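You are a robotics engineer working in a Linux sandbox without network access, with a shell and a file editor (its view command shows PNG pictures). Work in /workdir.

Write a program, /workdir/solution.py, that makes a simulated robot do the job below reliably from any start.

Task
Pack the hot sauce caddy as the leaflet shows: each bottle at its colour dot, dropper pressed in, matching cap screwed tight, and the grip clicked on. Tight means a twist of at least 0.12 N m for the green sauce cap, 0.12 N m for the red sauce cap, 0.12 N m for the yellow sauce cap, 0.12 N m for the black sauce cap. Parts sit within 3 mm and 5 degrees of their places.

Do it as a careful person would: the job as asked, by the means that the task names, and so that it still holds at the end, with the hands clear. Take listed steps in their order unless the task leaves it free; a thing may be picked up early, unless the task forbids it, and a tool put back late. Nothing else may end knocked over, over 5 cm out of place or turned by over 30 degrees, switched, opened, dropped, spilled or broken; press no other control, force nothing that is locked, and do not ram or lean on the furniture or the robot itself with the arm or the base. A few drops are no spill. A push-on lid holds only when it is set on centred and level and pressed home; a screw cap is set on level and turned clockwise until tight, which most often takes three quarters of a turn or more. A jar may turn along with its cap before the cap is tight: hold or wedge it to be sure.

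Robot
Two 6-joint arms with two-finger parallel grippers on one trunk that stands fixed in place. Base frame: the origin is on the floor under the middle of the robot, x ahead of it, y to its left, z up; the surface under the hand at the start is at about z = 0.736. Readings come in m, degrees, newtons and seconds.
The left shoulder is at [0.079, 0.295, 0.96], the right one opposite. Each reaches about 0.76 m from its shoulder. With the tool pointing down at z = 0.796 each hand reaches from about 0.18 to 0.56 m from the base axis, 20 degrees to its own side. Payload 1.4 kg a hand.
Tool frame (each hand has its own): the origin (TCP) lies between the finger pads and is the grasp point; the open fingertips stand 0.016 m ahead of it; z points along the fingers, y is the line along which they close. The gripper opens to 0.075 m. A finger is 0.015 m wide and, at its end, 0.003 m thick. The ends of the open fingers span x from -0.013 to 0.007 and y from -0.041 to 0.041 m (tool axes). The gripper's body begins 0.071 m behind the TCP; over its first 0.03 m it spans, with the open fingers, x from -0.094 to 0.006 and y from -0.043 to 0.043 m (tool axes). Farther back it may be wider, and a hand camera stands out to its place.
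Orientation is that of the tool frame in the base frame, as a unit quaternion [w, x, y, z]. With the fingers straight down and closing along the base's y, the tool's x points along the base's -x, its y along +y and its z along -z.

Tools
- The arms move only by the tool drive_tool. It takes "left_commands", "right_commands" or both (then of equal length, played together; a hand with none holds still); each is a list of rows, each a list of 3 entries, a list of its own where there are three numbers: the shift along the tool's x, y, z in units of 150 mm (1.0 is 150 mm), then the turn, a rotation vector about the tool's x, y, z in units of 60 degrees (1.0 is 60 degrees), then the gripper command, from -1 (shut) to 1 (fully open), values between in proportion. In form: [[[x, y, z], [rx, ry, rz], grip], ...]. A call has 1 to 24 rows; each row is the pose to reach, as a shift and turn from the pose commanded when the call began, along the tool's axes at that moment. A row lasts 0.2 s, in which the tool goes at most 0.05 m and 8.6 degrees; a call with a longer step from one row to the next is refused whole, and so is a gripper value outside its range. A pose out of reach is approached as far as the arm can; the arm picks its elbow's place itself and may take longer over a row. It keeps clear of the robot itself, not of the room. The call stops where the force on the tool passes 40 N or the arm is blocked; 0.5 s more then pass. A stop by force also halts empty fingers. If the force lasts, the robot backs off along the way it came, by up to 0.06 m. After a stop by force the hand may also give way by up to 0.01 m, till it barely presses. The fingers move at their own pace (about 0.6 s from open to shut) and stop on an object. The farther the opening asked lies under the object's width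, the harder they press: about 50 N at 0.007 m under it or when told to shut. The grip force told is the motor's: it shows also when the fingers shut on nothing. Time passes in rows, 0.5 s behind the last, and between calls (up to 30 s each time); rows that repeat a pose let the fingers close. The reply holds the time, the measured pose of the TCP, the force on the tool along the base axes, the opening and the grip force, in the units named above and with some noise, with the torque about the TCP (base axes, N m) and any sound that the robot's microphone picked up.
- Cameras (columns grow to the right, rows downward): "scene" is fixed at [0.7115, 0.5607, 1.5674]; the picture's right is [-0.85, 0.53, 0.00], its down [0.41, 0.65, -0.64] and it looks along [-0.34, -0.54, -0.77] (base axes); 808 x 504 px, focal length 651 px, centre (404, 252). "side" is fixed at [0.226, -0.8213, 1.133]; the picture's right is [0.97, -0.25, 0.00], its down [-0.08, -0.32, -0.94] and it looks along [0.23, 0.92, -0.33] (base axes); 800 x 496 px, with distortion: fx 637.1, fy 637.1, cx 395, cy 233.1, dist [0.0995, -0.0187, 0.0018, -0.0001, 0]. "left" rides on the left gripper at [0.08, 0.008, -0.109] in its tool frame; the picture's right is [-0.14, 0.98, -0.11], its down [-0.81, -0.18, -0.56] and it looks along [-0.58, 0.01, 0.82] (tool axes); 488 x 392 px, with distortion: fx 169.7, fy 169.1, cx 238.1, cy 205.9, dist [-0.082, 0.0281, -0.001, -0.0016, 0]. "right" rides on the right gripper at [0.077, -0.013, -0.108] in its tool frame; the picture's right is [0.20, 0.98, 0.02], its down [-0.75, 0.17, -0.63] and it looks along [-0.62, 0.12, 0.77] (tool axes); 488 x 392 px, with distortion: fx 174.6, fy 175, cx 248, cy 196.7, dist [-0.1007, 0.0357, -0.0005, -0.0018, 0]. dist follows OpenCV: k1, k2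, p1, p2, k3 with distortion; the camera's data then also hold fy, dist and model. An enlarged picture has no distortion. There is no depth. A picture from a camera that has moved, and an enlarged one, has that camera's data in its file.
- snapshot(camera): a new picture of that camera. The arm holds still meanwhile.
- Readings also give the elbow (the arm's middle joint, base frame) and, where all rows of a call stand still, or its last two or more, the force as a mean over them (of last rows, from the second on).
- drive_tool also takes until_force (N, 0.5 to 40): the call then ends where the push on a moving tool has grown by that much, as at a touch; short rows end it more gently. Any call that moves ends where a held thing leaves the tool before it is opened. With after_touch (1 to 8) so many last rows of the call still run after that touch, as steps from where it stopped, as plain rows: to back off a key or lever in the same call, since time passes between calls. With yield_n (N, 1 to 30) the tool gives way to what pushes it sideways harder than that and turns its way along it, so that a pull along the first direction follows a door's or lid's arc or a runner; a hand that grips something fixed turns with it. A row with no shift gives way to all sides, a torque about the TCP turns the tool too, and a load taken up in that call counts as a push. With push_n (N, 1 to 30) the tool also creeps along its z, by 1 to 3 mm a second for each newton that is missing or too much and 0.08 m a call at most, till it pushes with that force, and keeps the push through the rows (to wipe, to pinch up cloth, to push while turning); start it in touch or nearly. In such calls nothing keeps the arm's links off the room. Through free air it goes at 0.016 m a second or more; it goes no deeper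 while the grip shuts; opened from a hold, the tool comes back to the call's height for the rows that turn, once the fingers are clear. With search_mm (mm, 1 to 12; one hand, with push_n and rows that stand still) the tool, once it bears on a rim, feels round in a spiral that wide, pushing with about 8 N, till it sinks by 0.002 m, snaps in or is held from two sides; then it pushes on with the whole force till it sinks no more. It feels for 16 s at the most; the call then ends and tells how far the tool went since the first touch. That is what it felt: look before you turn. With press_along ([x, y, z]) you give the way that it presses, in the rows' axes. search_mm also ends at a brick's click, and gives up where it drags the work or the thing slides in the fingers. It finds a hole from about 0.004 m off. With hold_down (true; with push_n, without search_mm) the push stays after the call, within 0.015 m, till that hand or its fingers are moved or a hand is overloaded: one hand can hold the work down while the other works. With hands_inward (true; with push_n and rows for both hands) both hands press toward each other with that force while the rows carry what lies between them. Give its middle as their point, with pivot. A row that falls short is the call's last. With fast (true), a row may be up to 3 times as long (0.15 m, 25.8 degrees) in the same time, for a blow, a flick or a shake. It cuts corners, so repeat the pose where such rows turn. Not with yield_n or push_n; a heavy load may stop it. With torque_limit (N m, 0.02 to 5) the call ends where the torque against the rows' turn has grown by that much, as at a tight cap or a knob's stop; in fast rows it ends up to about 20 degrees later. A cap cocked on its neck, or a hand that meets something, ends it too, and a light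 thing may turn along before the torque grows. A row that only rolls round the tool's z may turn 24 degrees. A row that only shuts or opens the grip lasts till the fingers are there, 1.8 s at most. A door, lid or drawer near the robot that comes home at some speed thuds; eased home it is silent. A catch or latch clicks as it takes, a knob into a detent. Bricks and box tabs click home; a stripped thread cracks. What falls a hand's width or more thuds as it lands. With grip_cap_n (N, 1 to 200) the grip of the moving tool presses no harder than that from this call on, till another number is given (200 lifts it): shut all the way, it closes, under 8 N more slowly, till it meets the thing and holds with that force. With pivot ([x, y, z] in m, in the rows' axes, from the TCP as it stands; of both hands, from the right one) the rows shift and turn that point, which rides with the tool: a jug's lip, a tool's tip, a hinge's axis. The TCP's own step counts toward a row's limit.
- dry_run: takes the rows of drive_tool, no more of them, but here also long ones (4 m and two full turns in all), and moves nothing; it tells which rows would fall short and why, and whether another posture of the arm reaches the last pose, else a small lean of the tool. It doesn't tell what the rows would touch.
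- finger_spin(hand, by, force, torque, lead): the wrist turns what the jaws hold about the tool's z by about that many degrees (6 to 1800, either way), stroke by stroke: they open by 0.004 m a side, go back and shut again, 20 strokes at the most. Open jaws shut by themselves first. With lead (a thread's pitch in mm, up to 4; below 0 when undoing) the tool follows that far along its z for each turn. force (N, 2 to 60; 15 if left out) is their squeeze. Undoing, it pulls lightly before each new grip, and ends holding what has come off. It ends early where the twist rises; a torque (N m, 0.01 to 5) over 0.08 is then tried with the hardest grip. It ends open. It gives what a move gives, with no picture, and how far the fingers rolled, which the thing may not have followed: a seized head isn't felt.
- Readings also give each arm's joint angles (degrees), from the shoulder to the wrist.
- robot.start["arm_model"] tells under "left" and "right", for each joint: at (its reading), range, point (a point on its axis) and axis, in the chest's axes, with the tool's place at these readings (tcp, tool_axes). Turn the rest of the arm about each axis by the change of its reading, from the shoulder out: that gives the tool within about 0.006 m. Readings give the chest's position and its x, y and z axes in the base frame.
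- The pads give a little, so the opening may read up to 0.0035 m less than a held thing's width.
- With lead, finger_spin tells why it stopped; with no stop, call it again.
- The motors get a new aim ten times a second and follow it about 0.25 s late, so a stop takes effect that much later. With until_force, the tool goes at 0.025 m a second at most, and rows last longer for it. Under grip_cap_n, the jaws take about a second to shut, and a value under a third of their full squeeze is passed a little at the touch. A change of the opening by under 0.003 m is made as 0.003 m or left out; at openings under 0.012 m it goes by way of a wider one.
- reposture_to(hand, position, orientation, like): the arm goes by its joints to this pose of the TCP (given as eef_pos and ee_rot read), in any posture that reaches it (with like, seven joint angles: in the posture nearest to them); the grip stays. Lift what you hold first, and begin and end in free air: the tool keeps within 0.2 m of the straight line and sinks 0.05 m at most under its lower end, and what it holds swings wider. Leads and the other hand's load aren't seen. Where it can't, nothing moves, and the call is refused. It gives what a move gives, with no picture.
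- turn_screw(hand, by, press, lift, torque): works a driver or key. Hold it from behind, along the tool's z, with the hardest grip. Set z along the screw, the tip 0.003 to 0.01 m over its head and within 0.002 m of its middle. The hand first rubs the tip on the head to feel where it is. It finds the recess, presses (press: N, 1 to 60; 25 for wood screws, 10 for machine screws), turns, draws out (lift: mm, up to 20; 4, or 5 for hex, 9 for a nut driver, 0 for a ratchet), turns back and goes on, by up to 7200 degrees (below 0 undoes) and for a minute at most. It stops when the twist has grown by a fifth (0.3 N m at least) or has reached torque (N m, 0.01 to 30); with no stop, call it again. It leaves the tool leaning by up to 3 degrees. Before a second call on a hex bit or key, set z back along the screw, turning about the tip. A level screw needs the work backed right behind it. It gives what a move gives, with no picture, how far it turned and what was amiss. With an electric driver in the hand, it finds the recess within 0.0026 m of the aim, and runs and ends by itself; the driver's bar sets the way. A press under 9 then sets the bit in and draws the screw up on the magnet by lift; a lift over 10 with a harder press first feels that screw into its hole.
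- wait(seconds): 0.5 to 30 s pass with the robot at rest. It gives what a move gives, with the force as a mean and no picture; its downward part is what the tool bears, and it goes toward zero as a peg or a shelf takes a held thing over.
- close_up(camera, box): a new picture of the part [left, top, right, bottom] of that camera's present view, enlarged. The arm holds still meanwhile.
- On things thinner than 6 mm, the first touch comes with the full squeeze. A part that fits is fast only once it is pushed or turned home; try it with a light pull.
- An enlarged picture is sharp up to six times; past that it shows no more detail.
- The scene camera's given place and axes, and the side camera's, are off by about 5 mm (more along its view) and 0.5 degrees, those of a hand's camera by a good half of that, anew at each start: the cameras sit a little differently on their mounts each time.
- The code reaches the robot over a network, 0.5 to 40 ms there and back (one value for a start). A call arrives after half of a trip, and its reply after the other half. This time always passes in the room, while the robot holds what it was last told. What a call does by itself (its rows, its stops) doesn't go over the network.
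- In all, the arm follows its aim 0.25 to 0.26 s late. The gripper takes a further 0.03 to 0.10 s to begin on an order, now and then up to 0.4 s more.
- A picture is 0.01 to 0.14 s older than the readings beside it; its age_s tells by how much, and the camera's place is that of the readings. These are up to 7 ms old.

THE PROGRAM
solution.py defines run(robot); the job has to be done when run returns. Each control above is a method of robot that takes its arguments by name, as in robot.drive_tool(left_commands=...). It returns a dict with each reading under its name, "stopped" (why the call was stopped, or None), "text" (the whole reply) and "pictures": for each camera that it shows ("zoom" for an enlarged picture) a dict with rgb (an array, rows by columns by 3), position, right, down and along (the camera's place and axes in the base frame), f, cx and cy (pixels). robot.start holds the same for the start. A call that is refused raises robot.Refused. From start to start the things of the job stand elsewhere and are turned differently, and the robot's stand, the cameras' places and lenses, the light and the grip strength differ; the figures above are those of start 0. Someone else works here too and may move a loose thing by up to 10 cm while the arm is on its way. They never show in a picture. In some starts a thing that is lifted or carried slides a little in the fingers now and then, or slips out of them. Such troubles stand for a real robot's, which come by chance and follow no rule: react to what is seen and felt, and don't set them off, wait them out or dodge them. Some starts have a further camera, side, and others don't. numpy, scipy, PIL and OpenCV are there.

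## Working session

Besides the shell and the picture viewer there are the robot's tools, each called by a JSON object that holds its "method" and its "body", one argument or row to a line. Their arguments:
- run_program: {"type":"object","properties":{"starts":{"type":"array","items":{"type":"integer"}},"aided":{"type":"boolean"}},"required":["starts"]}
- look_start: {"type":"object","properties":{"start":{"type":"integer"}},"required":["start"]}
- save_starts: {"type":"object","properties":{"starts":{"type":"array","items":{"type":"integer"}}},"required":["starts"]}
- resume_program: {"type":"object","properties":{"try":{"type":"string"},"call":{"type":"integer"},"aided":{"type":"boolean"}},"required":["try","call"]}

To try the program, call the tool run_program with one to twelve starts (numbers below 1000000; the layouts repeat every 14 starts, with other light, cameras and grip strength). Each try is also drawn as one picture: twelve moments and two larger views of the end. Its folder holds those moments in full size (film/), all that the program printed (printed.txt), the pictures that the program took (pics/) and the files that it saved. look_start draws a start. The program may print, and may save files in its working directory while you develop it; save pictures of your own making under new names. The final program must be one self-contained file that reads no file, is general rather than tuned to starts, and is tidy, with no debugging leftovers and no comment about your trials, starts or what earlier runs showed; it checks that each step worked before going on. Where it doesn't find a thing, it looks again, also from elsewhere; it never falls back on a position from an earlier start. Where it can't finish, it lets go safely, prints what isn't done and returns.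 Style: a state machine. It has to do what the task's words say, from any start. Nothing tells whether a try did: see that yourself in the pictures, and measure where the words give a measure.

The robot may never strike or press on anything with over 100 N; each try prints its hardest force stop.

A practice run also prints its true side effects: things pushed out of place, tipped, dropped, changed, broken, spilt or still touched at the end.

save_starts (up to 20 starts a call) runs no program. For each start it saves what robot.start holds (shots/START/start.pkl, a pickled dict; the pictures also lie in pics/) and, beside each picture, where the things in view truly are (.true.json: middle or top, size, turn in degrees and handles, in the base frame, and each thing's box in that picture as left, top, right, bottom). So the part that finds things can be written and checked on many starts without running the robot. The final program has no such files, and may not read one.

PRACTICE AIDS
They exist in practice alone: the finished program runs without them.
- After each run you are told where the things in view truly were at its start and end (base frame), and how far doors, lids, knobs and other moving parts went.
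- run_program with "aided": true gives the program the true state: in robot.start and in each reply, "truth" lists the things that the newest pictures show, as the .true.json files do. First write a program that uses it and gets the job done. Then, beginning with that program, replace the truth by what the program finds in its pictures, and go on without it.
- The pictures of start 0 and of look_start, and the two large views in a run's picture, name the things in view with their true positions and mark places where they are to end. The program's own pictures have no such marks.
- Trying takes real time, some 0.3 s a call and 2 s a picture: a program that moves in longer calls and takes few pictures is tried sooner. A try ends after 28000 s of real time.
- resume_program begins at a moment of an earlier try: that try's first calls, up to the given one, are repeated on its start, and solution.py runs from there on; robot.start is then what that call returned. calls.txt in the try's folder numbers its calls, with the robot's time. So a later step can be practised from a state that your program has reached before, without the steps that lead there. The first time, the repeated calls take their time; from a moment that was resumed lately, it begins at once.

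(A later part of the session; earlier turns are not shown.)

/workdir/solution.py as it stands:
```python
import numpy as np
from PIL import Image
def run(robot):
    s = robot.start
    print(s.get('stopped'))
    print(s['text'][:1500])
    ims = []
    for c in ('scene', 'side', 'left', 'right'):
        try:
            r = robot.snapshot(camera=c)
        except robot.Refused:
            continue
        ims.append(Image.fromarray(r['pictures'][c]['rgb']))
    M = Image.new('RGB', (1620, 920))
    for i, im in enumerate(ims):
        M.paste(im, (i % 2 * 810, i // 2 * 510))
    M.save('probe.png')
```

View /workdir/runs/066_start412/film.png

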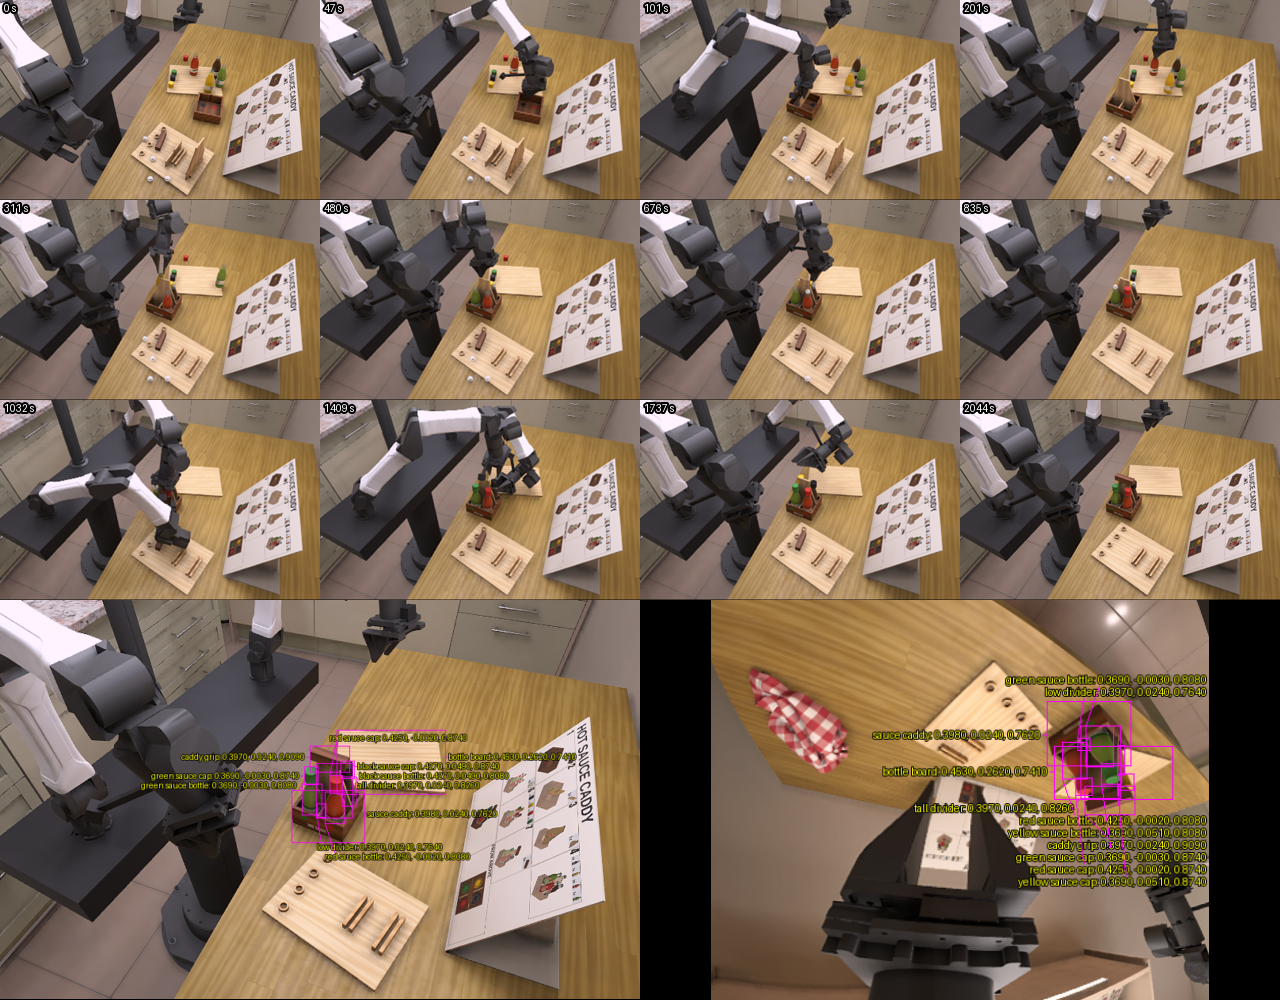

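{"method": "resume_program", "body": {
  "try": "066_start410",
  "call": 273
}}

```text
start 410: the program ran to its end; ended at 160 s after 4 calls; force stops 0; side effects: sauce divider is still touched; picture: runs/068_start410/film.png
truly, at the start (base frame, m): sauce caddy middle [0.509, -0.038, 0.769], turned -178.0 degrees; low divider middle [0.481, -0.27, 0.775], turned 89.0 degrees; tall divider middle [0.556, -0.272, 0.845], turned 89.0 degrees; green sauce bottle middle [0.463, 0.162, 0.823], turned 142.0 degrees; red sauce bottle middle [0.532, 0.239, 0.823], turned -12.0 degrees; yellow sauce bottle middle [0.553, 0.172, 0.823], turned 111.0 degrees; black sauce bottle middle [0.41, 0.23, 0.823], turned 75.0 degrees; caddy grip middle [0.417, -0.257, 0.763], turned 114.0 degrees; dropper insert middle [0.522, -0.279, 0.759], turned 6.0 degrees; green sauce cap middle [0.351, 0.104, 0.765], turned -83.0 degrees; dropper insert middle [0.323, -0.268, 0.759], turned 117.0 degrees; red sauce cap middle [0.298, 0.329, 0.755], turned 18.0 degrees; dropper insert middle [0.379, -0.339, 0.759], turned 161.0 degrees; yellow sauce cap middle [0.295, 0.093, 0.755], turned 39.0 degrees; dropper insert middle [0.431, -0.161, 0.759], turned 145.0 degrees; black sauce cap middle [0.339, 0.18, 0.765], turned 150.0 degrees
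truly, at the end (base frame, m): sauce caddy middle [0.39, -0.043, 0.769], turned 180.0 degrees; low divider middle [0.483, -0.268, 0.775], turned 89.0 degrees; tall divider middle [0.552, -0.271, 0.844], turned 89.0 degrees; green sauce bottle middle [0.463, 0.162, 0.823], turned 142.0 degrees; red sauce bottle middle [0.532, 0.239, 0.823], turned -12.0 degrees; yellow sauce bottle middle [0.553, 0.172, 0.823], turned 111.0 degrees; black sauce bottle middle [0.41, 0.23, 0.823], turned 75.0 degrees; caddy grip middle [0.417, -0.256, 0.763], turned 114.0 degrees; dropper insert middle [0.523, -0.279, 0.759], turned 6.0 degrees; green sauce cap middle [0.351, 0.104, 0.765], turned -83.0 degrees; dropper insert middle [0.323, -0.267, 0.759], turned 117.0 degrees; red sauce cap middle [0.298, 0.329, 0.755], turned 18.0 degrees; dropper insert middle [0.379, -0.338, 0.759], turned 161.0 degrees; yellow sauce cap middle [0.295, 0.093, 0.755], turned 39.0 degrees; dropper insert middle [0.432, -0.161, 0.759], turned 145.0 degrees; black sauce cap middle [0.339, 0.18, 0.765], turned 150.0 degrees
None
time: 159.6
left_eef_pos: [0.3101, 0.303, 1.0288]
left_ee_rot: [0.065, 0.039, 0.997, -0.027]
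left_force: [0.3, 0.0, -1.3]
left_ft_torque: [0.01, -0.01, -0.04]
left_finger_gap: 0.04
left_grasp_force: 0.1
left_joint angles: [-1.9, -1.0, 0.0, 93.6, 80.1, 86.4, -6.2]
left_elbow: [0.0752, 0.2999, 1.2239]
right_eef_pos: [0.4728, -0.2445, 0.8117]
right_ee_rot: [-0.058, 0.686, 0.721, 0.078]
right_force: [-2.8, -3.9, 19.1]
right_ft_torque: [-0.14, -0.07, -0.06]
right_finger_gap: 0.0221
right_grasp_force: 0.0
right_joint angles: [-2.8, 40.0, 0.0, 92.6, 46.6, 78.9, 84.5]
right_elbow: [0.2501, -0.309, 1.1621]
right joints allow a turn about the tool's z of: [30.0, -210.0]
chest position: [-0.0004, -0.0, 0.9603]
chest axes: [[1.0, 0.0, 0.0004], [0.0, 1.0, -0.0001], [-0.0004, 0.0001, 1.0]]
stops so far: 1
```

```bash
cd /workdir; cp tmp/final_065.py solution.py; ls src; wc -l src/*; cat src/*plan*.py
```

```text
00_base.py
10_shape.py
20_vision.py
30_kit.py
40_arm.py
50_station.py
55_search.py
60_plan.py
70_skills.py
80_job.py
   105 src/00_base.py
   115 src/10_shape.py
   402 src/20_vision.py
   320 src/30_kit.py
   332 src/40_arm.py
   224 src/50_station.py
   180 src/55_search.py
   313 src/60_plan.py
   348 src/70_skills.py
   294 src/80_job.py
  2633 total


# ---------------------------------------------------------------- planning

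ROOMY, TAKING_GAP, LEAVING_GAP, RETURN_GAP = 0.03, 0.016, 0.008, 0.006
STROKE_STEP, RELEASE_COST = 5 * DEG, 40
BEST_REACH = 0.39  # how far ahead both hands have the most freedom at the height of the caps


def lifted(tools, height):
    """Tool poses moved as nearly upward as goes without moving along the line of closing."""
    closing = tools[..., :3, 1]
    return shifted(tools, height * unit(UP - closing * closing[..., 2:]))


def elbow_room(spines, other):
    """How far an arm in each posture is from where the robot would stop it for the other arm's sake."""
    return norm(spines[..., :9, None, :] - other[:8]).min((-1, -2)) - 0.172


def stretch(q):
    """The cost of a nearly straight elbow, with which the arm moves coarsely."""
    return 4 * np.maximum(1.1 - q[..., 2], 0) ** 2


def longest_run(flags):
    """The indices of the longest unbroken run of true flags in a ring."""
    breaks = np.flatnonzero(~np.r_[False, flags, flags, False])
    k = np.diff(breaks).argmax()
    return np.arange(breaks[k], breaks[k + 1] - 1) % len(flags)


class Planner:
    """Chooses grasps and paths that the arms can reach and that touch nothing."""

    def __init__(self, station, without=None):
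        self.station, self.without = station, without

    def obstacles(self, arm, ignore=()):
        """The trunk and all that is known but for some parts, the arm's load, and what sits on them."""
        spared = [arm.held, self.without, *ignore]
        return [self.station.trunk] + [part for part in self.station.known() if not part.rides_on(spared)]

    def clearance(self, points, obstacles, margins=0.0, table=True):
        """For each set of points, the least room between them and the table or an obstacle."""
        room = np.minimum(points[..., 2] - self.station.level * table, 2 * ROOMY)
        for body in obstacles:
            sized = body.sized
            box = apply(sized, body.shape.vertices)
            low, high = box.min(0) - 1.4 * ROOMY, box.max(0) + 1.4 * ROOMY
            near = np.nonzero((points[..., 1] > low[1]) & (points[..., 1] < high[1]) & (points[..., 2] < high[2]))
            inside = ((points[near] > low) & (points[near] < high)).all(-1)
            near = tuple(index[inside] for index in near)
            for first in range(0, inside.sum(), 20000):
                some = tuple(index[first:first + 20000] for index in near)
                room[some] = np.minimum(room[some], body.shape.distance(apply(inv(sized), points[some])))
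        return np.minimum((room - margins).min(-1), ROOMY)

    def rate(self, arm, tools, opening, obstacles, lift, most=60):
        """The cost of having the hand at each pose and raising it from there.

        It is infinite where the hand can't be, and for all but the likeliest poses of each row.
        """
        q = arm.rough_solve(np.stack([tools, lifted(tools, lift)]))
        slack, yaw, roll = arm.slack(q), q[0, ..., 4] - np.pi / 2, q[0, ..., 5]
        cost = np.tensordot((1.5, 0.7), 0.012 / (np.maximum(slack, 0) + 0.012), 1)
        cost += stretch(q[0]) + 0.3 * yaw ** 2 + 0.25 * yaw ** 6 + 0.08 * roll ** 2
        cost += (np.maximum(arm.sign * tools[..., 1, 3] - 0.14, 0) / 0.055) ** 2
        for T in self.station.mishaps:
            cost += 2 * np.exp(-np.sum(((tools - T) / [0.6, 0.6, 0.6, 0.05]) ** 2, (-1, -2)))
        cost[slack.min(0) < 0] = np.inf
        cost[cost.argsort().argsort() >= most] = np.inf
        able = np.isfinite(cost)
        if able.any():
            points = arm.hand_cloud(q[:, able], opening)
            from_pads = norm(apply(inv(tools[able][0]), points[0, 0])[:, ::2])
            room = self.clearance(points, obstacles, np.interp(from_pads, (0.02, 0.07), (0, 4 * MM))).min(0)
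            cost[able] += np.where(room > 0, 0.006 / (np.abs(room) + 0.002), np.inf)
        return cost

    def holds(self, arm, part, grasp, poses, gap, lift):
        """For each pose of a part, the cost of the best way to have a grasp on it, and the tool in the part's axes."""
        holds = part.kind.turns @ grasp.tool(part.scale)
        tools, opening = np.asarray(poses)[:, None] @ holds, min(grasp.width * part.scale + gap, WIDEST)
        cost = self.rate(arm, tools, opening, self.obstacles(arm, [part]), lift, 60 // len(poses) + 2)
        lever = np.cross((part.kind.cloud.mean(0) - grasp.point) @ grasp.R, [0, 1, 0])
        cost += (part.kind.weight * tools[..., 2, :3] @ lever / 0.05) ** 2
        return cost.min(1), holds[cost.argmin(1)]

    def transfer(self, part, goals, rise, drop, penalties=0, grasps=None):
        """The arm and grasp that take a part from where it is to the best of some goals, and the cost.

        The goal is given in the table's frame.
        """
        best = SimpleNamespace(cost=np.inf)
        for grasp, arm in itertools.product(sorted(grasps or part.kind.grasps, key=lambda g: g.cost), self.station.arms):
            if grasp.cost + np.min(penalties) >= best.cost:
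                break
            (taking,), (hold,) = self.holds(arm, part, grasp, [part.pose], TAKING_GAP, rise)
            if grasp.cost + taking < best.cost:
                cost = grasp.cost + taking + self.holds(arm, part, grasp, goals, LEAVING_GAP, drop)[0] + penalties
                if cost.min() < best.cost:
                    best = SimpleNamespace(cost=cost.min(), arm=arm, hold=hold, width=grasp.width * part.scale,
                                           rise=rise, goal=inv(self.station.table.world()) @ goals[cost.argmin()])
        return best

    def delivery(self, part):
        """The transfer of a part straight to its seat."""
        rise, drop = (2 * MM, 0.01) if part.entered else (part.kind.rise, part.depth + 0.004)
        capped = any(cap.base is part and cap.tight for cap in self.station.caps)
        goals = shifted(part.seat, part.releases[:, None] * UP)
        return self.transfer(part, goals, rise, drop, RELEASE_COST * part.releases, CAPPED_GRASPS if capped else None)

    def effort(self, part):
        """About what it costs to get a part to its seat, straight or by a detour."""
        return min(self.delivery(part).cost, 6 + self.transfer(part, [part.pose], part.kind.rise, 0).cost)

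    def leaving(self, arm, goals, drop):
        """The cost of setting an arm's load down as it is held: at each goal, in each of its turns."""
        tools = np.reshape(goals, (-1, 1, 4, 4)) @ arm.held.kind.turns @ inv(arm.held.frame.local())
        return self.rate(arm, tools, arm.gap + LEAVING_GAP, self.obstacles(arm), drop, 60 // (len(goals) + 1) + 3)

    def seating(self, arm):
        """The cost of letting an arm's load go in its seat: at each height, in each of its turns."""
        part, heights = arm.held, arm.held.releases[:, None]
        return self.leaving(arm, shifted(part.seat, heights * UP), part.depth) + RELEASE_COST * heights

    def room_for(self, part, poses, others):
        """How far a part would be from the other things at each pose."""
        others = [other for other in others if other is not part]
        return np.concatenate([self.clearance(apply(some, part.kind.cloud * part.scale), others, table=False)
                               for some in np.array_split(poses, len(poses) // 250 + 1)])

    def overhang(self, spots):
        """How far spots lie outside the area that the things on the table span."""
        things = [apply(part.sized, part.shape.vertices) for part in self.station.known() if part.kind is not LEAFLET]
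        hull = ConvexHull(np.vstack(things)[:, :2]).equations
        return (spots[:, :2] @ hull[:, :2].T + hull[:, 2]).max(1)

    def berthing(self, snags):
        """The transfer of the caddy to a free place where both hands can work on it, away from where it has snagged."""
        station = self.station
        x, y, yaw = corners(np.arange(-4, 7) / 100, np.arange(-24, 25) / 200, np.arange(-24, 25, 6) * DEG).T
        poses = pose(rot(2, yaw), np.column_stack([x + BEST_REACH, y, 0 * x + station.level]))
        cost = (x / 0.03) ** 2 + (y / 0.08) ** 2 + (yaw / (14 * DEG)) ** 2
        cost += (np.maximum(self.overhang(poses[:, :3, 3]) + 0.03, 0) / 0.01) ** 2
        cost += np.interp(self.room_for(station.caddy, poses, station.known()), (0, 0.004, 0.012, 0.03), (50, 5, 1, 0))
        cost += sum(4 * np.exp(-(norm(poses[:, :2, 3] - snag[:2]) / 0.03) ** 2) for snag in snags)
        chosen = np.argsort(cost)[:30]
        return self.transfer(station.caddy, poses[chosen], 0.018, 0.015, cost[chosen])

    def stops(self, part, most_tilt=np.inf, shun=()):
        """Poses in which a part can be put aside, well away from some parts.

        They are on the bare table or where it or something else has stood. The tall divider is never stood up.
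        """
        station, kind, known, random = self.station, part.kind, self.station.known(), np.random.default_rng(0)
        bare, former = station.workspace(0.035), station.spots + [part.spot()] * (part.frame.parent is station.table)
        places = (bare[self.overhang(bare) < -0.02], known), (former, [other for other in known if other.kind.grasps])
        stops = []
        for rest in [R for R in kind.rests[kind is TALL_DIVIDER:] if tilt_of(R) < most_tilt]:
            yaws = np.arange(12) * np.pi / 6 if abs(rest[2, 2]) < 0.99 else np.arange(1 if kind.round else 4) * np.pi / 4
            resting, free = np.array([kind.resting(R, part.scale, kind.cloud.mean(0)) for R in rot(2, yaws) @ rest]), []
            for spots, others in places:
                poses = shifted(resting, np.reshape(spots, (-1, 1, 3))).reshape(-1, 4, 4)
                free += [T for T in poses[self.room_for(part, poses, others) > 0.012]
                         if all(norm((T[:3, 3] - other.centre)[:2]) > 0.125 for other in shun)]
            stops += sorted(free, key=lambda T: abs(T[0, 3] - BEST_REACH) + 0.1 * random.random())[:50]
        return np.reshape(stops, (-1, 4, 4))

    def staging(self, part, shun=()):
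        """The transfer of a part to a free spot from which it gets to its seat in one or two more."""
        station, stops = self.station, self.stops(part, tilt_of(part.pose) + 20 * DEG, shun)
        if not len(stops):
            return SimpleNamespace(cost=np.inf)
        costs = np.array([self.holds(arm, part, grasp, [*stops, part.seat], TAKING_GAP, 0.025)[0] + grasp.cost / 2
                          for grasp, arm in itertools.product(part.kind.grasps, station.arms)])
        hops = (costs[:, :-1, None] + costs[:, None]).min(0) + 2
        onward = np.minimum(hops[:, -1], (hops[:, :-1] + hops[:, -1]).min(1))
        plan = self.transfer(part, stops, part.kind.rise, 0.015, onward)
        if np.isinf(plan.cost) and part.kind.small:
            plan = self.transfer(part, np.array([self.leaning(part, T) for T in stops]), part.kind.rise, 0.015, onward)
        return plan

    @staticmethod
    def leaning(part, T):
        """A pose from which a small part tips back into a resting one when it is let go."""
        points, leaned = part.kind.cloud * part.scale, T @ pose(lying(25))
        return shifted(leaned, (apply(T, points)[:, 2].min() - apply(leaned, points)[:, 2].min()) * UP)

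    def strokes(self, arm, cap, ignore):
        """For each grasp on a cap, with more and with less room to spare: its cost, tool poses clockwise round the
        origin, the joints and the hand's points when the cap is screwed down, and at which poses the hand is free."""
        turns = pose(rot(2, np.arange(0, -2 * np.pi, -STROKE_STEP)))
        places = apply(cap.base.sized, np.outer((SCREWED_DOWN, cap.fitting.height + 3), UP * MM))
        for grasp in CAP_GRASPS:
            tools = turns @ grasp.tool(cap.scale)
            q = arm.rough_solve(shifted(tools, places[:, None]))
            points, able = arm.hand_cloud(q[0], grasp.width * cap.scale + RETURN_GAP), arm.slack(q).min(0) > 0
            room = np.zeros(len(tools))
            room[able] = self.clearance(points[able], self.obstacles(arm, ignore))
            for margin, risk in ((3 * MM, 0), (MM, 2.5)):
                yield 14 * (grasp.slant - 0.24) ** 2 + risk, tools, q[0], points, room > margin

    def screwing(self, cap):
        """How one hand holds a bottle and the other turns its cap, and the cost."""
        station, best, bottle = self.station, SimpleNamespace(cost=np.inf), cap.base
        width, tops = SHOULDER_GRASPS[0].width * bottle.scale, [part for part in station.parts if part.base is bottle]
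        holds = np.array([pose(rot(2, np.arange(72) * 5 * DEG)) @ grasp.tool(bottle.scale) for grasp in SHOULDER_GRASPS])
        for turner, holder in itertools.permutations(station.arms):
            costs = self.rate(holder, bottle.pose @ holds, width + TAKING_GAP, self.obstacles(holder, [bottle]), 0.04, 12)
            strokes = list(self.strokes(turner, cap, tops)) if np.isfinite(costs).any() else ()
            for holding, hold in zip(costs[np.isfinite(costs)], holds[np.isfinite(costs)]):
                q = holder.rough_solve(bottle.pose @ hold)
                hand = holder.hand_at(q, width)
                for turning, tools, path, points, free in strokes:
                    room = elbow_room(turner.spine(path), holder.spine(q))
                    free = free & (room > -0.04)
                    if holding + turning + 40 / np.clip(free.sum() - 1, 1, 18) >= best.cost:
                        continue
                    free[free] = self.clearance(points[free], hand) > 5 * MM
                    for run in (longest_run(flags)[:19] for flags in (free, free & (room > 0.02))):
                        cost = holding + turning + 40 / max(len(run) - 1, 1) + 40 * np.max(0.04 - room[run], initial=0)
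                        cost += 1.5 * stretch(path[run]).max(initial=0)
                        if len(run) > 4 and cost < best.cost and station.allows(holder, q, path[run]):
                            best = SimpleNamespace(cost=cost, arm=holder, hold=hold, width=width,
                                                   turner=turner, stroke=tools[run])
        return best

    def vantage(self, arm, points, not_near=()):
        """Joints that keep an arm aside and out of the fixed cameras' sight, with its own camera on the points."""
        station, camera = self.station, self.station.cameras[arm.side]
        x, y, z, yaw, slant, roll = np.random.default_rng(0).uniform(
            (0.2, 0.3, 0.25, -0.8, 0, -0.5), (0.4, 0.53, 0.4, 1.2, 0.9, 1.6), (2500, 6)).T
        q = arm.joints_for(pose(rot(2, yaw * arm.sign) @ DOWN @ rot(1, -slant) @ rot(2, -roll * arm.sign),
                                np.column_stack([x, -y * arm.sign, z + station.level])))
        q = q[(arm.slack(q) > 2 * DEG) & (q[:, 1] > -18 * DEG) & (np.abs(arm.spine(q)[..., 1]).min(1) > 0.29)]
        mount = arm.mount.local()
        in_tool = apply(inv(arm.predict(q)), points)
        local = apply(inv(mount), in_tool)
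        pixels = camera.pixels(local)
        seen = ((pixels > 15) & (pixels < camera.size - 15)).all(-1)
        for body in (*arm.fingers, arm.palm):
            eye, *ends = apply(inv(body.offset), np.vstack([mount[:3, 3], in_tool[seen]]))
            seen[seen] = ~body.shape.hides(np.array(ends), eye, 8 * MM)
        worth = (seen * np.minimum(0.4 / norm(local), 1) ** 2).mean(1)
        for fixed in station.fixed_cameras():
            eye = fixed.frame.world()[:3, 3]
            spine = arm.spine(q) - eye
            aside = np.sum(spine ** 2, -1)[..., None] - (spine @ unit(points - eye).T) ** 2
            worth -= (aside < 0.075 ** 2).any(1).mean(1)
        for eye in not_near:
            worth -= np.exp(-(norm(apply(arm.predict(q), [mount[:3, 3]])[:, 0] - eye) / 0.09) ** 2)
        return q[worth.argmax()]

    def raised(self, arm, q, height, nearer=0.0):
        """Joints that hold the hand higher, and nearer if asked. Where the arm's reach ends, it leans, then comes nearer."""
        T, steps = lifted(arm.predict(q), height) @ pose(p=PAD), np.arange(60)[:, None]
        inward = unit((arm.base - T[:3, 3]) * [1, 1, 0])
        leans = to_matrix(np.minimum(steps, 12) * DEG * np.cross(UP, inward))
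        shifts = (nearer + 0.005 * np.maximum(steps - 12, 0)) * inward
        options = pose(leans @ T[:3, :3], T[:3, 3] + shifts) @ pose(p=-PAD)
        _, _, elbow, wrist, _, _ = arm.rough_solve(options).T
        able = (elbow > min(q[2], arm.LOW[2] + arm.SPARE[2])) & ((wrist < arm.HIGH[3] - DEG) | (steps[:, 0] >= 12))
        return arm.nearest(options[able.argmax()])

    def waypoints(self, arm, ends):
        """Joints over both ends of a move, and scattered round the way between them."""
        over = [self.raised(arm, q, *detour) for q in ends
                for detour in itertools.product((0.03, 0.06, 0.1, 0.15, 0.21), (0, 0.04))]
        shares, *shifts = np.random.default_rng(len(self.station.mishaps)).uniform(
            (-0.4, -0.12, -0.09, 0), (1.4, 0.09, 0.09, 0.2), (50, 4)).T
        between = arm.predict(ends[0] + np.outer(np.clip(shares, 0, 1), ends[1] - ends[0]))
        return np.vstack([over, np.clip(arm.rough_solve(shifted(between, np.transpose(shifts))),
                                        arm.LOW + arm.SPARE, arm.HIGH - arm.SPARE)])

    def route(self, arm, goal):
        """Joint waypoints to a goal: a short way on which the hand and its load keep well clear of everything."""
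        other, ends = self.station.partner(arm), np.array([arm.q, goal])
        obstacles, at_ends = self.obstacles(arm) + other.hand_at(other.q, other.gap), arm.cloud(ends)
        crowded = min(elbow_room(arm.spine(ends), other.spine(other.q)).min() - 0.01, 0)

        def room(q, points):
            return np.minimum(self.clearance(points, obstacles), elbow_room(arm.spine(q), other.spine(other.q)) - crowded)

        def toll(a, b):
            q = np.linspace(a, b, int(arm.sweep(a, b) / 0.012) + 2)
            points = arm.cloud(q)
            free, away = room(q, points), norm(points - at_ends[:, None]).min(-1)
            least = [np.interp(d, (0.02, 0.06, 0.15), (r, max(r, 0), 4 * MM)) for d, r in zip(away, granted)]
            if (free < np.min(least, 0)).any():
                return np.inf
            return 10 * arm.sweep(a, b) * np.mean(np.maximum(1 - free / 0.026, 0) ** 2)

        granted, nodes = np.minimum(room(ends, at_ends) - 2 * MM, 4 * MM), self.waypoints(arm, ends)
        nodes = np.vstack([ends, nodes[room(nodes, arm.cloud(nodes)) > granted.min()]])
        cost, checked = arm.sweep(nodes, nodes[:, None]) + 0.04, np.eye(len(nodes), dtype=bool)
        for _ in range(600):
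            remaining, onward = dijkstra(cost * np.where(checked, 1, 1.15), indices=1, return_predecessors=True)
            if np.isinf(remaining[0]):
                break
            way = [0]
            while way[-1] != 1:
                way.append(onward[way[-1]])
            legs = [leg for leg in zip(way, way[1:]) if not checked[leg]]
            if not legs:
                debug("route", arm.side, "cost %.2f" % remaining[0], room(ends, at_ends) / MM, _, np.array(way))  # DEV
                return nodes[way[1:]]
            a, b = min(legs, key=cost.__getitem__)
            cost[a, b] = cost[b, a] = cost[a, b] + toll(nodes[a], nodes[b])
            checked[a, b] = checked[b, a] = True
        debug("route", arm.side, "NONE", room(ends, at_ends) / MM, _)  # DEV
        raise Trouble(f"the {arm.side} arm has no free way")
```

View /workdir/runs/068_start410/probe.png

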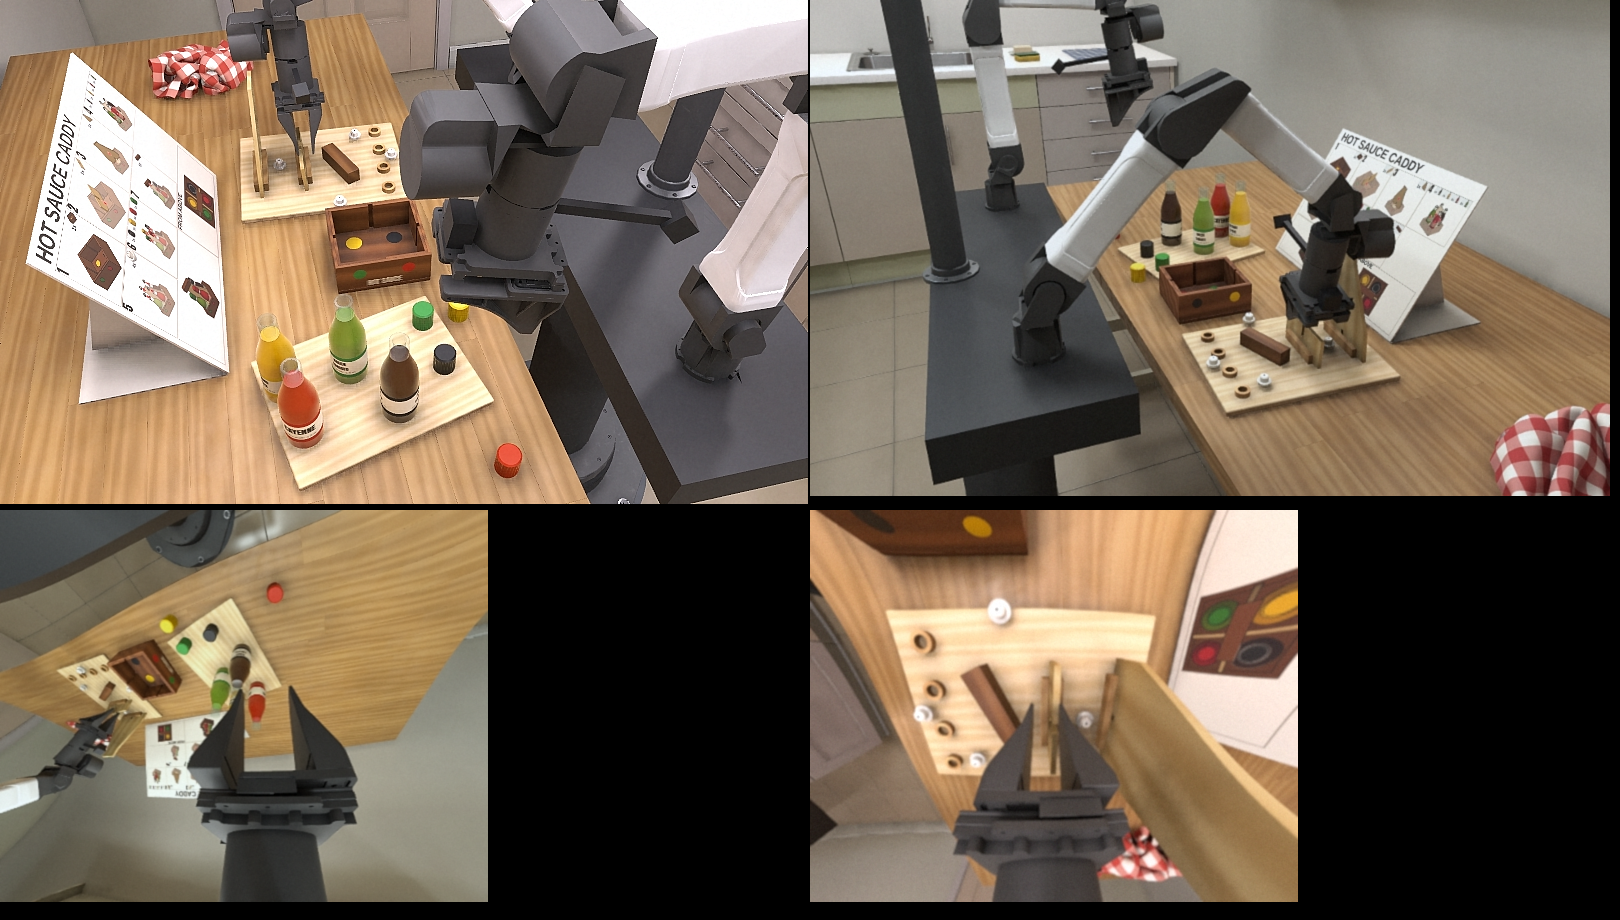

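```bash
cd /workdir; cmp solution.py tmp/final_065.py && echo restored; cat src/40_arm.py
```

```text
restored


# ---------------------------------------------------------------- arms

WIDEST = 0.075


class Trouble(Exception):
    """A step went wrong and has to be taken up afresh."""


class Arm:
    """One arm: its kinematics, the errors of its readings, and how it is driven.

    The arm is also the frame of its tool. Its errors are six joint offsets, the measure of its sag,
    what its calibration is off by, and six small joint errors that fade as the arm moves on.
    """

    LOW = np.array([-147, -87, 17, -87.6, 3, -117.5]) * DEG
    HIGH = np.array([172, 117, 174, 87.6, 177, 117.5]) * DEG
    SPARE = np.array([1, 2, 12, 1.2, 1.5, 1.5]) * DEG
    STIFFNESS = np.array([80, 80, 80, 11, 10, 10])
    FRICTION = np.array([0.37, 1.12, 0.84, 0.62, 0.5, 0.5]) * DEG
    BACKLASH = np.array([0.17, 0.08, 0.02, 0.04, 0.05, 0.06]) * DEG
    SAG = np.array([0, 1.33, -0.12, 7.1, 16.2, 0]) * DEG
    COMPLIANCE = np.array([0, 0.06, 0.02, 0.36, 0.57, 0.7]) * DEG
    JITTER = np.array([0.06, 0.06, 0.06, 0.1, 0.12, 0.1]) * DEG
    SCATTER = np.array([0.11, 0.16, 0.22, 0.17, 0.11, 0.11]) * DEG
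    LINKS = np.array([(20, 0, 0), (0, 0, 264), (-60, 0, 245), (0, 0, 74), (0, 0, 0), (44, 0, 166.2)]) * MM
    HAND = LINKS[-1]

    def __init__(self, station, side):
        self.station, self.side, self.estimator = station, side, station.estimator
        self.sign = -1 if side == "left" else 1
        self.base = np.array([0.06, -0.3 * self.sign, 0.96])
        self.slots, self.calibration = self.estimator.add(self, 19), self.calibrated()
        self.errors = np.r_[0, 0.45 * DEG, 0.3 * DEG, 0, 0, 0, 1, np.zeros(12)]
        self.estimator.reset(self.slots, np.r_[np.array([0.5, 0.45, 0.4, 2.8, 1.8, 2.2]) * DEG, 0.07,
                                               spread(3, 3.5, 0.35, 0.3), self.JITTER])

        start = station.robot.start
        mount = inv(self.pose_in(start)) @ camera_pose(start["pictures"][side])
        self.mount = Frame(self.estimator, self, mount, spread(3.2, 4.5, 0.3, 0.3))
        self.fingers = [Body(finger_shape(u), self) for u in (-1, 1)]
        self.palm, self.stalk, self.wrist = (Body(s, self) for s in (palm_shape(), camera_shape(mount), wrist_shape()))
        fine, coarse = (self.fingers[1].shape.cloud(spacing * MM) for spacing in (5, 13))
        self.finger_points = np.vstack([fine[fine[:, 2] > -0.02], coarse[coarse[:, 2] <= -0.02]])
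        self.palm_points = np.vstack([body.shape.cloud(18 * MM) for body in (self.palm, self.stalk)])
        self.wrist_points = self.wrist.shape.cloud(24 * MM)

        self.held, self.width, self.opening, self.ajar, self.lost_aim = None, 0.0, WIDEST, 0.0, True
        self.push, self.sense, self.extra = np.zeros(6), np.zeros(6), np.zeros((2, 6))
        self.aim = self.q = self.joints_for(self.pose_in(start))
        self.read(start)

    # kinematics as the motors read them

    def chain(self, q):
        """The tool's pose, and for each joint its axis and a point on it."""
        R, p, joints = np.eye(3), self.base, []
        for angle, axis, link in zip(np.moveaxis(q - np.eye(6)[4] * np.pi / 2, -1, 0), (2, 1, 1, 1, 0, 2), self.LINKS):
            sense = 1 if axis == 1 else self.sign
            R = R @ rot(axis, sense * angle)
            joints.append((sense * R[..., axis], p))
            p = p + R @ link
        return pose(R, p), joints

    def forward(self, q):
        return self.chain(q)[0]

    def screws(self, q, at=0):
        """How each joint moves (three rows) and turns (three rows) the tool, told at a point of the room."""
        return np.stack([np.concatenate([np.cross(axis, at - p), axis], -1) for axis, p in self.chain(q)[1]], -1)

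    def joints_for(self, T):
        wrist = T[..., :3, 3] - T[..., :3, :3] @ self.HAND - self.base
        turn = heading(wrist)
        M = rot(2, -turn) @ T[..., :3, :3]
        pitch = np.arctan2(M[..., 0, 2], M[..., 2, 2]) % (2 * np.pi)
        out, up = norm(wrist[..., :2]) - 0.02 - 0.074 * np.sin(pitch), wrist[..., 2] - 0.074 * np.cos(pitch)
        upper, fore = 0.264, np.hypot(0.06, 0.245)
        bend = np.arccos(np.clip((out ** 2 + up ** 2 - upper ** 2 - fore ** 2) / (2 * upper * fore), -1, 1))
        shoulder = np.arctan2(out, up) - np.arctan2(fore * np.sin(bend), upper + fore * np.cos(bend))
        elbow = bend + np.arctan2(0.06, 0.245)
        yaw, roll = -np.arcsin(np.clip(M[..., 1, 2], -1, 1)), np.arctan2(M[..., 1, 0], M[..., 1, 1])
        return np.stack([self.sign * turn, shoulder, elbow, pitch - shoulder - elbow,
                         self.sign * yaw + np.pi / 2, self.sign * roll], -1)

    def spine(self, q):
        """Points along the arm, from the shoulder to the fingers."""
        upper = rot(2, self.sign * q[..., 0]) @ rot(1, q[..., 1]) @ [0, 0, 0.27]
        hand = np.moveaxis(apply(self.forward(q), [-self.HAND * [1, 1, 1.5], -0.3 * self.HAND]), -2, 0)
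        joints = [self.base + 0 * upper, self.base + upper, *hand]
        return np.concatenate([np.linspace(a, b, 5, axis=-2)[..., 1:, :] for a, b in zip(joints, joints[1:])], -2)

    def jacobian(self, q):
        return self.screws(q, self.forward(q)[:3, 3])

    def levers(self, q, middle=(-0.04, 0, -0.14)):
        """The lever about each joint of the hand's weight, or of another that rides on the tool."""
        T, joints = self.chain(q)
        x, y = np.moveaxis(T[..., :2, :] @ [*middle, 1], -1, 0)
        return np.stack([axis[..., 1] * (x - p[..., 0]) - axis[..., 0] * (y - p[..., 1]) for axis, p in joints], -1)

    def burden(self, q):
        """The torque of the held part about each joint."""
        if not self.held:
            return 0
        middle = apply(self.held.frame.T, [self.held.shape.centre * self.held.scale])[0]
        return self.held.kind.weight * self.held.scale ** 3 * self.levers(q, middle)

    def slack(self, q):
        """How far the joints are from their nearest limit."""
        return (np.minimum(q - self.LOW, self.HIGH - q) - self.SPARE).min(-1)

    @staticmethod
    def sweep(a, b):
        """About how far the hand's farthest point travels between two sets of joints."""
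        step = b - a
        return np.hypot(norm(step * [0.45, 0.3, 0.25, 0.05, 0.2, 0.12]), 0.2 * step[..., 1:4].sum(-1))

    # the true pose

    def calibrated(self):
        """The twist by which the robot's own calibration makes up for each error where the hand mostly works."""
        middle, rest = np.array([0.43, -0.29 * self.sign, 0.88]), np.eye(6)
        points = middle + corners((-0.08, 0.08), (-0.08, 0.08), (-0.04, 0.04))
        moves = np.vstack([np.hstack([np.eye(3), -cross_matrix(p)]) for p in points])
        misses = np.vstack([self.jacobian(q)[:3] @ np.column_stack([np.eye(6), self.SAG * self.levers(q)])
                            for q in self.joints_for(pose(DOWN, points))])
        rest[:3, 3:] = cross_matrix(middle)
        return np.hstack([-np.linalg.pinv(moves) @ misses, rest, np.zeros((6, 6))])

    def offsets(self, q, errors):
        """True joint angles less their readings. The calibration turns no joint by more than 0.15 rad."""
        turns = np.linalg.solve(self.screws(q) + 1e-9 * np.eye(6), (errors @ self.calibration.T)[..., None])[..., 0]
        turns /= np.maximum(np.abs(turns).max(-1, keepdims=True) / 0.15, 1)
        sag = self.SAG * self.levers(q) + self.COMPLIANCE * self.burden(q)
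        return turns + errors[..., :6] + errors[..., 6:7] * sag + errors[..., 13:]

    def world(self):
        errors = self.errors + self.estimator.x[self.slots]
        if not np.array_equal(errors, self._errors):
            *others, q = self.q + self.offsets(self.q, errors + 1e-7 * np.eye(20, 19)) - self.BACKLASH * self.sense
            self._errors, self._world, self._twist = errors, self.forward(q), self.screws(q) @ (others - q).T / 1e-7
        return self._world

    def twist(self):
        self.world()
        return np.pad(self._twist, ((0, 0), (self.slots.start, len(self.estimator.x) - self.slots.stop)))

    def absorb(self):
        self.errors = self.errors + self.estimator.x[self.slots]

    def rough_solve(self, T, rounds=2):
        """The joint readings that put the tool truly at each pose, but for the backlash."""
        q = true = self.joints_for(T)
        for _ in range(rounds):
            q = true - self.offsets(q, self.errors)
        return q

    def solve(self, T):
        q = self.rough_solve(T, 7)
        step = q + self.BACKLASH * self.sense - self.q
        return q + self.BACKLASH * np.where(np.abs(step) > 0.02 * DEG, np.sign(step), self.sense)

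    def nearest(self, T):
        """The joints within their limits that bring the fingers nearest to where a tool pose has them."""
        q, limits, points = self.rough_solve(T), (self.LOW + DEG, self.HIGH - DEG), PAD + 0.04 * circle(4)
        if np.array_equal(q, np.clip(q, *limits)):
            return q
        return least_squares(lambda q: apply(self.predict(q) - T, points).ravel(), np.clip(q, *limits),
                             bounds=limits, method="dogbox", max_nfev=5).x

    def predict(self, q):
        """About where the tool truly is at joint readings."""
        return self.forward(q + self.offsets(q, self.errors))

    def hides(self, points, eye, grow):
        """Whether the upper arm or the forearm lies between each point and the eye."""
        links = self._links - eye
        along = unit(points - eye) @ links.T
        aside = np.sum(links ** 2, 1) - along ** 2
        return ((aside < (0.042 + grow) ** 2) & (along > 0) & (along < norm(points - eye)[:, None])).any(1)

    def exerting(self, q, force, at):
        """The lead of the joints' aim that exerts a force at a point."""
        return self.jacobian(q).T @ np.r_[force, np.cross(at - self.predict(q)[:3, 3], force)] / self.STIFFNESS

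    def unrolled(self, q):
        """The wrist's frame in the tool's axes."""
        return pose(rot(2, -self.sign * q[..., 5]), -self.HAND * [1, 0, 0])

    def hand_at(self, q, opening):
        """The bodies of the hand as they would stand at joint readings."""
        table = self.station.table
        tool = inv(table.world()) @ self.predict(q)
        offsets = [pose(p=(0, -opening / 2, 0)), pose(p=(0, opening / 2, 0)), np.eye(4), np.eye(4), self.unrolled(q)]
        return [Body(body.shape, table, tool @ offset)
                for body, offset in zip([*self.fingers, self.palm, self.stalk, self.wrist], offsets)]

    def hand_cloud(self, q, opening):
        """Points on the hand at joint readings."""
        finger, tool = self.finger_points + [0, opening / 2, 0], self.predict(q)
        return np.concatenate([apply(tool, np.vstack([finger, finger * [1, -1, 1], self.palm_points])),
                               apply(tool @ self.unrolled(q), self.wrist_points)], -2)

    def cloud(self, q):
        """Points on the hand as it is now, and on what it holds, at joint readings."""
        if not self.held:
            return self.hand_cloud(q, max(self.opening, self.gap))
        load = apply(self.predict(q) @ inv(self.world()) @ self.held.sized, self.held.kind.cloud)
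        return np.concatenate([self.hand_cloud(q, self.gap), load], -2)

    # readings and commands

    def pose_in(self, reply):
        R = Rotation.from_quat(np.roll(reply[self.side + "_ee_rot"], -1)).as_matrix()
        return pose(R, reply[self.side + "_eef_pos"])

    def read(self, reply):
        q, T = np.delete(reply[self.side + "_joint angles"], 2) * DEG, self.pose_in(reply)
        F = shifted(self.forward(q), reply["chest position"] - self.base * UP)
        weights = np.repeat([1 / 1.4e-4, 1 / 0.002], 3)
        J = self.jacobian(q)
        miss = np.r_[T[:3, 3] - F[:3, 3], to_rotvec(T[:3, :3] @ F[:3, :3].T)]
        q += np.linalg.solve(J.T * weights ** 2 @ J + np.eye(6) / (0.1 * DEG) ** 2, J.T @ (weights ** 2 * miss))
        keep = np.exp(-np.abs(q - self.q).sum() / (60 * DEG))
        self.errors[13:] *= keep
        self.estimator.fade(slice(self.slots.start + 13, self.slots.stop), keep, self.JITTER)
        self.sense = np.clip(self.sense + (q - self.q) / self.BACKLASH, -1, 1)
        self.q, self._errors, self._links = q, None, self.spine(q)[:8]
        self.gap = reply[self.side + "_finger_gap"]
        if reply.get("stopped") or f"{self.side} hand out of reach" in reply.get("text", ""):
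            self.aim, self.lost_aim = q, True
        self.torque = np.array(reply[self.side + "_ft_torque"])
        self.force = np.array(reply.get(self.side + "_mean force") or reply[self.side + "_force"])
        self.wrist.offset = self.unrolled(q)
        for u, finger in zip((-1, 1), self.fingers):
            finger.offset = pose(p=(0, u * (self.gap + MM) / 2, 0))

    def commands(self, aims):
        """Joint aims as the argument that the robot takes."""
        grip = float(np.clip(2 * self.opening / WIDEST - 1, -1, 1))
        return {self.side + "_commands": [[(T[:3, 3] / 0.15).tolist(), (to_rotvec(T[:3, :3]) / (60 * DEG)).tolist(), grip]
                                          for T in inv(self.forward(self.aim)) @ self.forward(np.array(aims))]}

    def send(self, aims, **options):
        """Plays rows of joint aims."""
        aims, rows = np.clip(aims, self.LOW, self.HIGH), []
        for a, b in zip([self.aim, *aims], aims):
            step = inv(self.forward(a)) @ self.forward(b)
            count = int(max(norm(step[:3, 3]) / 0.045, norm(to_rotvec(step[:3, :3])) / (7.7 * DEG))) + 1
            rows += list(np.linspace(a, b, count + 1)[1:])
        for first in range(0, len(rows), 24):
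            chunk = rows[first:first + 24]
            reply = self.station.call("drive_tool", **self.commands(chunk), **options)
            if reply["stopped"] or "out of reach" in reply["text"]:
                raise Trouble(f"the {self.side} arm was stopped: {reply['stopped'] or 'out of reach'}")
            self.aim = chunk[-1]

    def regain_aim(self):
        """After a stop the commanded pose is only roughly known; an absolute move makes it exact again."""
        aim = np.clip(self.q, self.LOW + DEG, self.HIGH - DEG)
        T = self.forward(aim)
        with contextlib.suppress(self.station.robot.Refused):
            self.station.call("reposture_to", hand=self.side, position=T[:3, 3].tolist(),
                              orientation=np.roll(Rotation.from_matrix(T[:3, :3]).as_quat(), 1).tolist(),
                              like=np.insert(aim / DEG, 2, 0).tolist())
            self.aim, self.lost_aim = aim, False
        debug("regain", self.side, "REFUSED" * self.lost_aim, (self.q - aim) / DEG)  # DEV

    def lead(self, q, sense):
        """How far the aim has to lie ahead of joints that slide in the given sense, or stand."""
        width = self.FRICTION.copy()
        width[1] *= np.clip(self.levers(q)[1] / 0.35, 0.5, 1.6)
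        lead = sense * width + (self.extra[0] * (1 - sense) + self.extra[1] * (1 + sense)) / 2
        return lead - self.burden(q) / self.STIFFNESS

    def follow(self, path, push=np.zeros(6), shy=0.0, rest=2, free=False):
        """Takes the joints along a path, leading each by its friction; push is a further lead that presses.

        After a move through free air, the leads are corrected by where the joints have stopped.
        """
        aims, start, anchor, sense = [], self.q, self.q, np.zeros(6)
        for q, ahead in zip(path, [*path[1:], path[-1]]):
            moving = np.abs(ahead - anchor) > 0.02 * DEG
            sense, anchor = np.where(moving, np.sign(ahead - anchor), sense), np.where(moving, ahead, anchor)
            aims.append(q + self.lead(q, sense) - shy * sense * self.SCATTER)
        pushes = np.linspace(self.push, push, len(aims) + 1)[1:] if np.ndim(push) == 1 else np.array(push)
        self.push = pushes[-1]
        self.send([*(aims + pushes), *[aims[-1] + self.push] * rest])
        debug_move(self, start, path, sense, shy, free)  # DEV
        if free:
            miss = np.clip(self.aim - self.q - self.lead(self.q, sense), -3 * self.SCATTER, 3 * self.SCATTER)
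            stuck = np.abs(self.q - start) < 0.03 * DEG
            miss[stuck] = (sense * np.maximum(sense * miss, 1.2 * self.SCATTER))[stuck]
            self.extra = np.clip(self.extra + 0.4 * miss * [sense < 0, sense > 0], -0.9 * DEG, 0.9 * DEG)

    def settle(self, T, tolerance, points=0.02 * circle(4), lenient=UP * 0.5, patience=5):
        """Moves as few joints as will do until points that ride on the tool are where pose T puts them.

        The longer the vector lenient, the less a miss along it counts. After some tries the tolerance grows.
        """
        weights = np.eye(3) - np.outer(lenient, lenient)
        for attempt in itertools.count():
            here = apply(self.world(), points)
            miss = (apply(T, points) - here) @ weights
            worst, allowed = norm(miss).max(), tolerance * 1.3 ** max(attempt - patience, 0)
            trail = [*trail, worst / MM] if attempt else [worst / MM]  # DEV
            debug("  settle", np.array(trail)) if attempt and (worst < min(allowed, 3.5 * MM) or allowed > 8 * MM) else 0  # DEV
            if worst < min(allowed, 3.5 * MM):
                return
            if allowed > 8 * MM:
                raise Trouble(f"something holds the {self.side} hand back")
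            if attempt == 4 and worst > 2 * MM:
                self.regain_aim()
            if worst > 3 * MM:
                self.follow(np.linspace(self.q, self.solve(T), 4)[1:], rest=1, free=True)
                continue
            J = self.jacobian(self.q).T[:, None]
            A = ((J[..., :3] + np.cross(J[..., 3:], here - self.world()[:3, 3])) @ weights).reshape(6, -1).T
            options = [(np.inf, (0,) * 6)]
            for used in list(itertools.product((0, 1), repeat=6))[1:]:
                B = A * used
                step = np.linalg.solve(B.T @ B + 0.03 ** 2 * np.eye(6), B.T @ miss.ravel())
                if self.slack(self.q + step) > min(self.slack(self.q), -0.3 * DEG) - 1e-6:
                    left = np.sum((B @ step - miss.ravel()) ** 2) + 0.1 * np.sum((B * self.SCATTER) ** 2)
                    options.append((left, tuple(step)))
            step = np.array(min(options)[1])
            step += self.BACKLASH * (np.sign(step) - self.sense) * (step != 0)
            self.follow([self.q + step], shy=0.4, rest=1, free=True)
```

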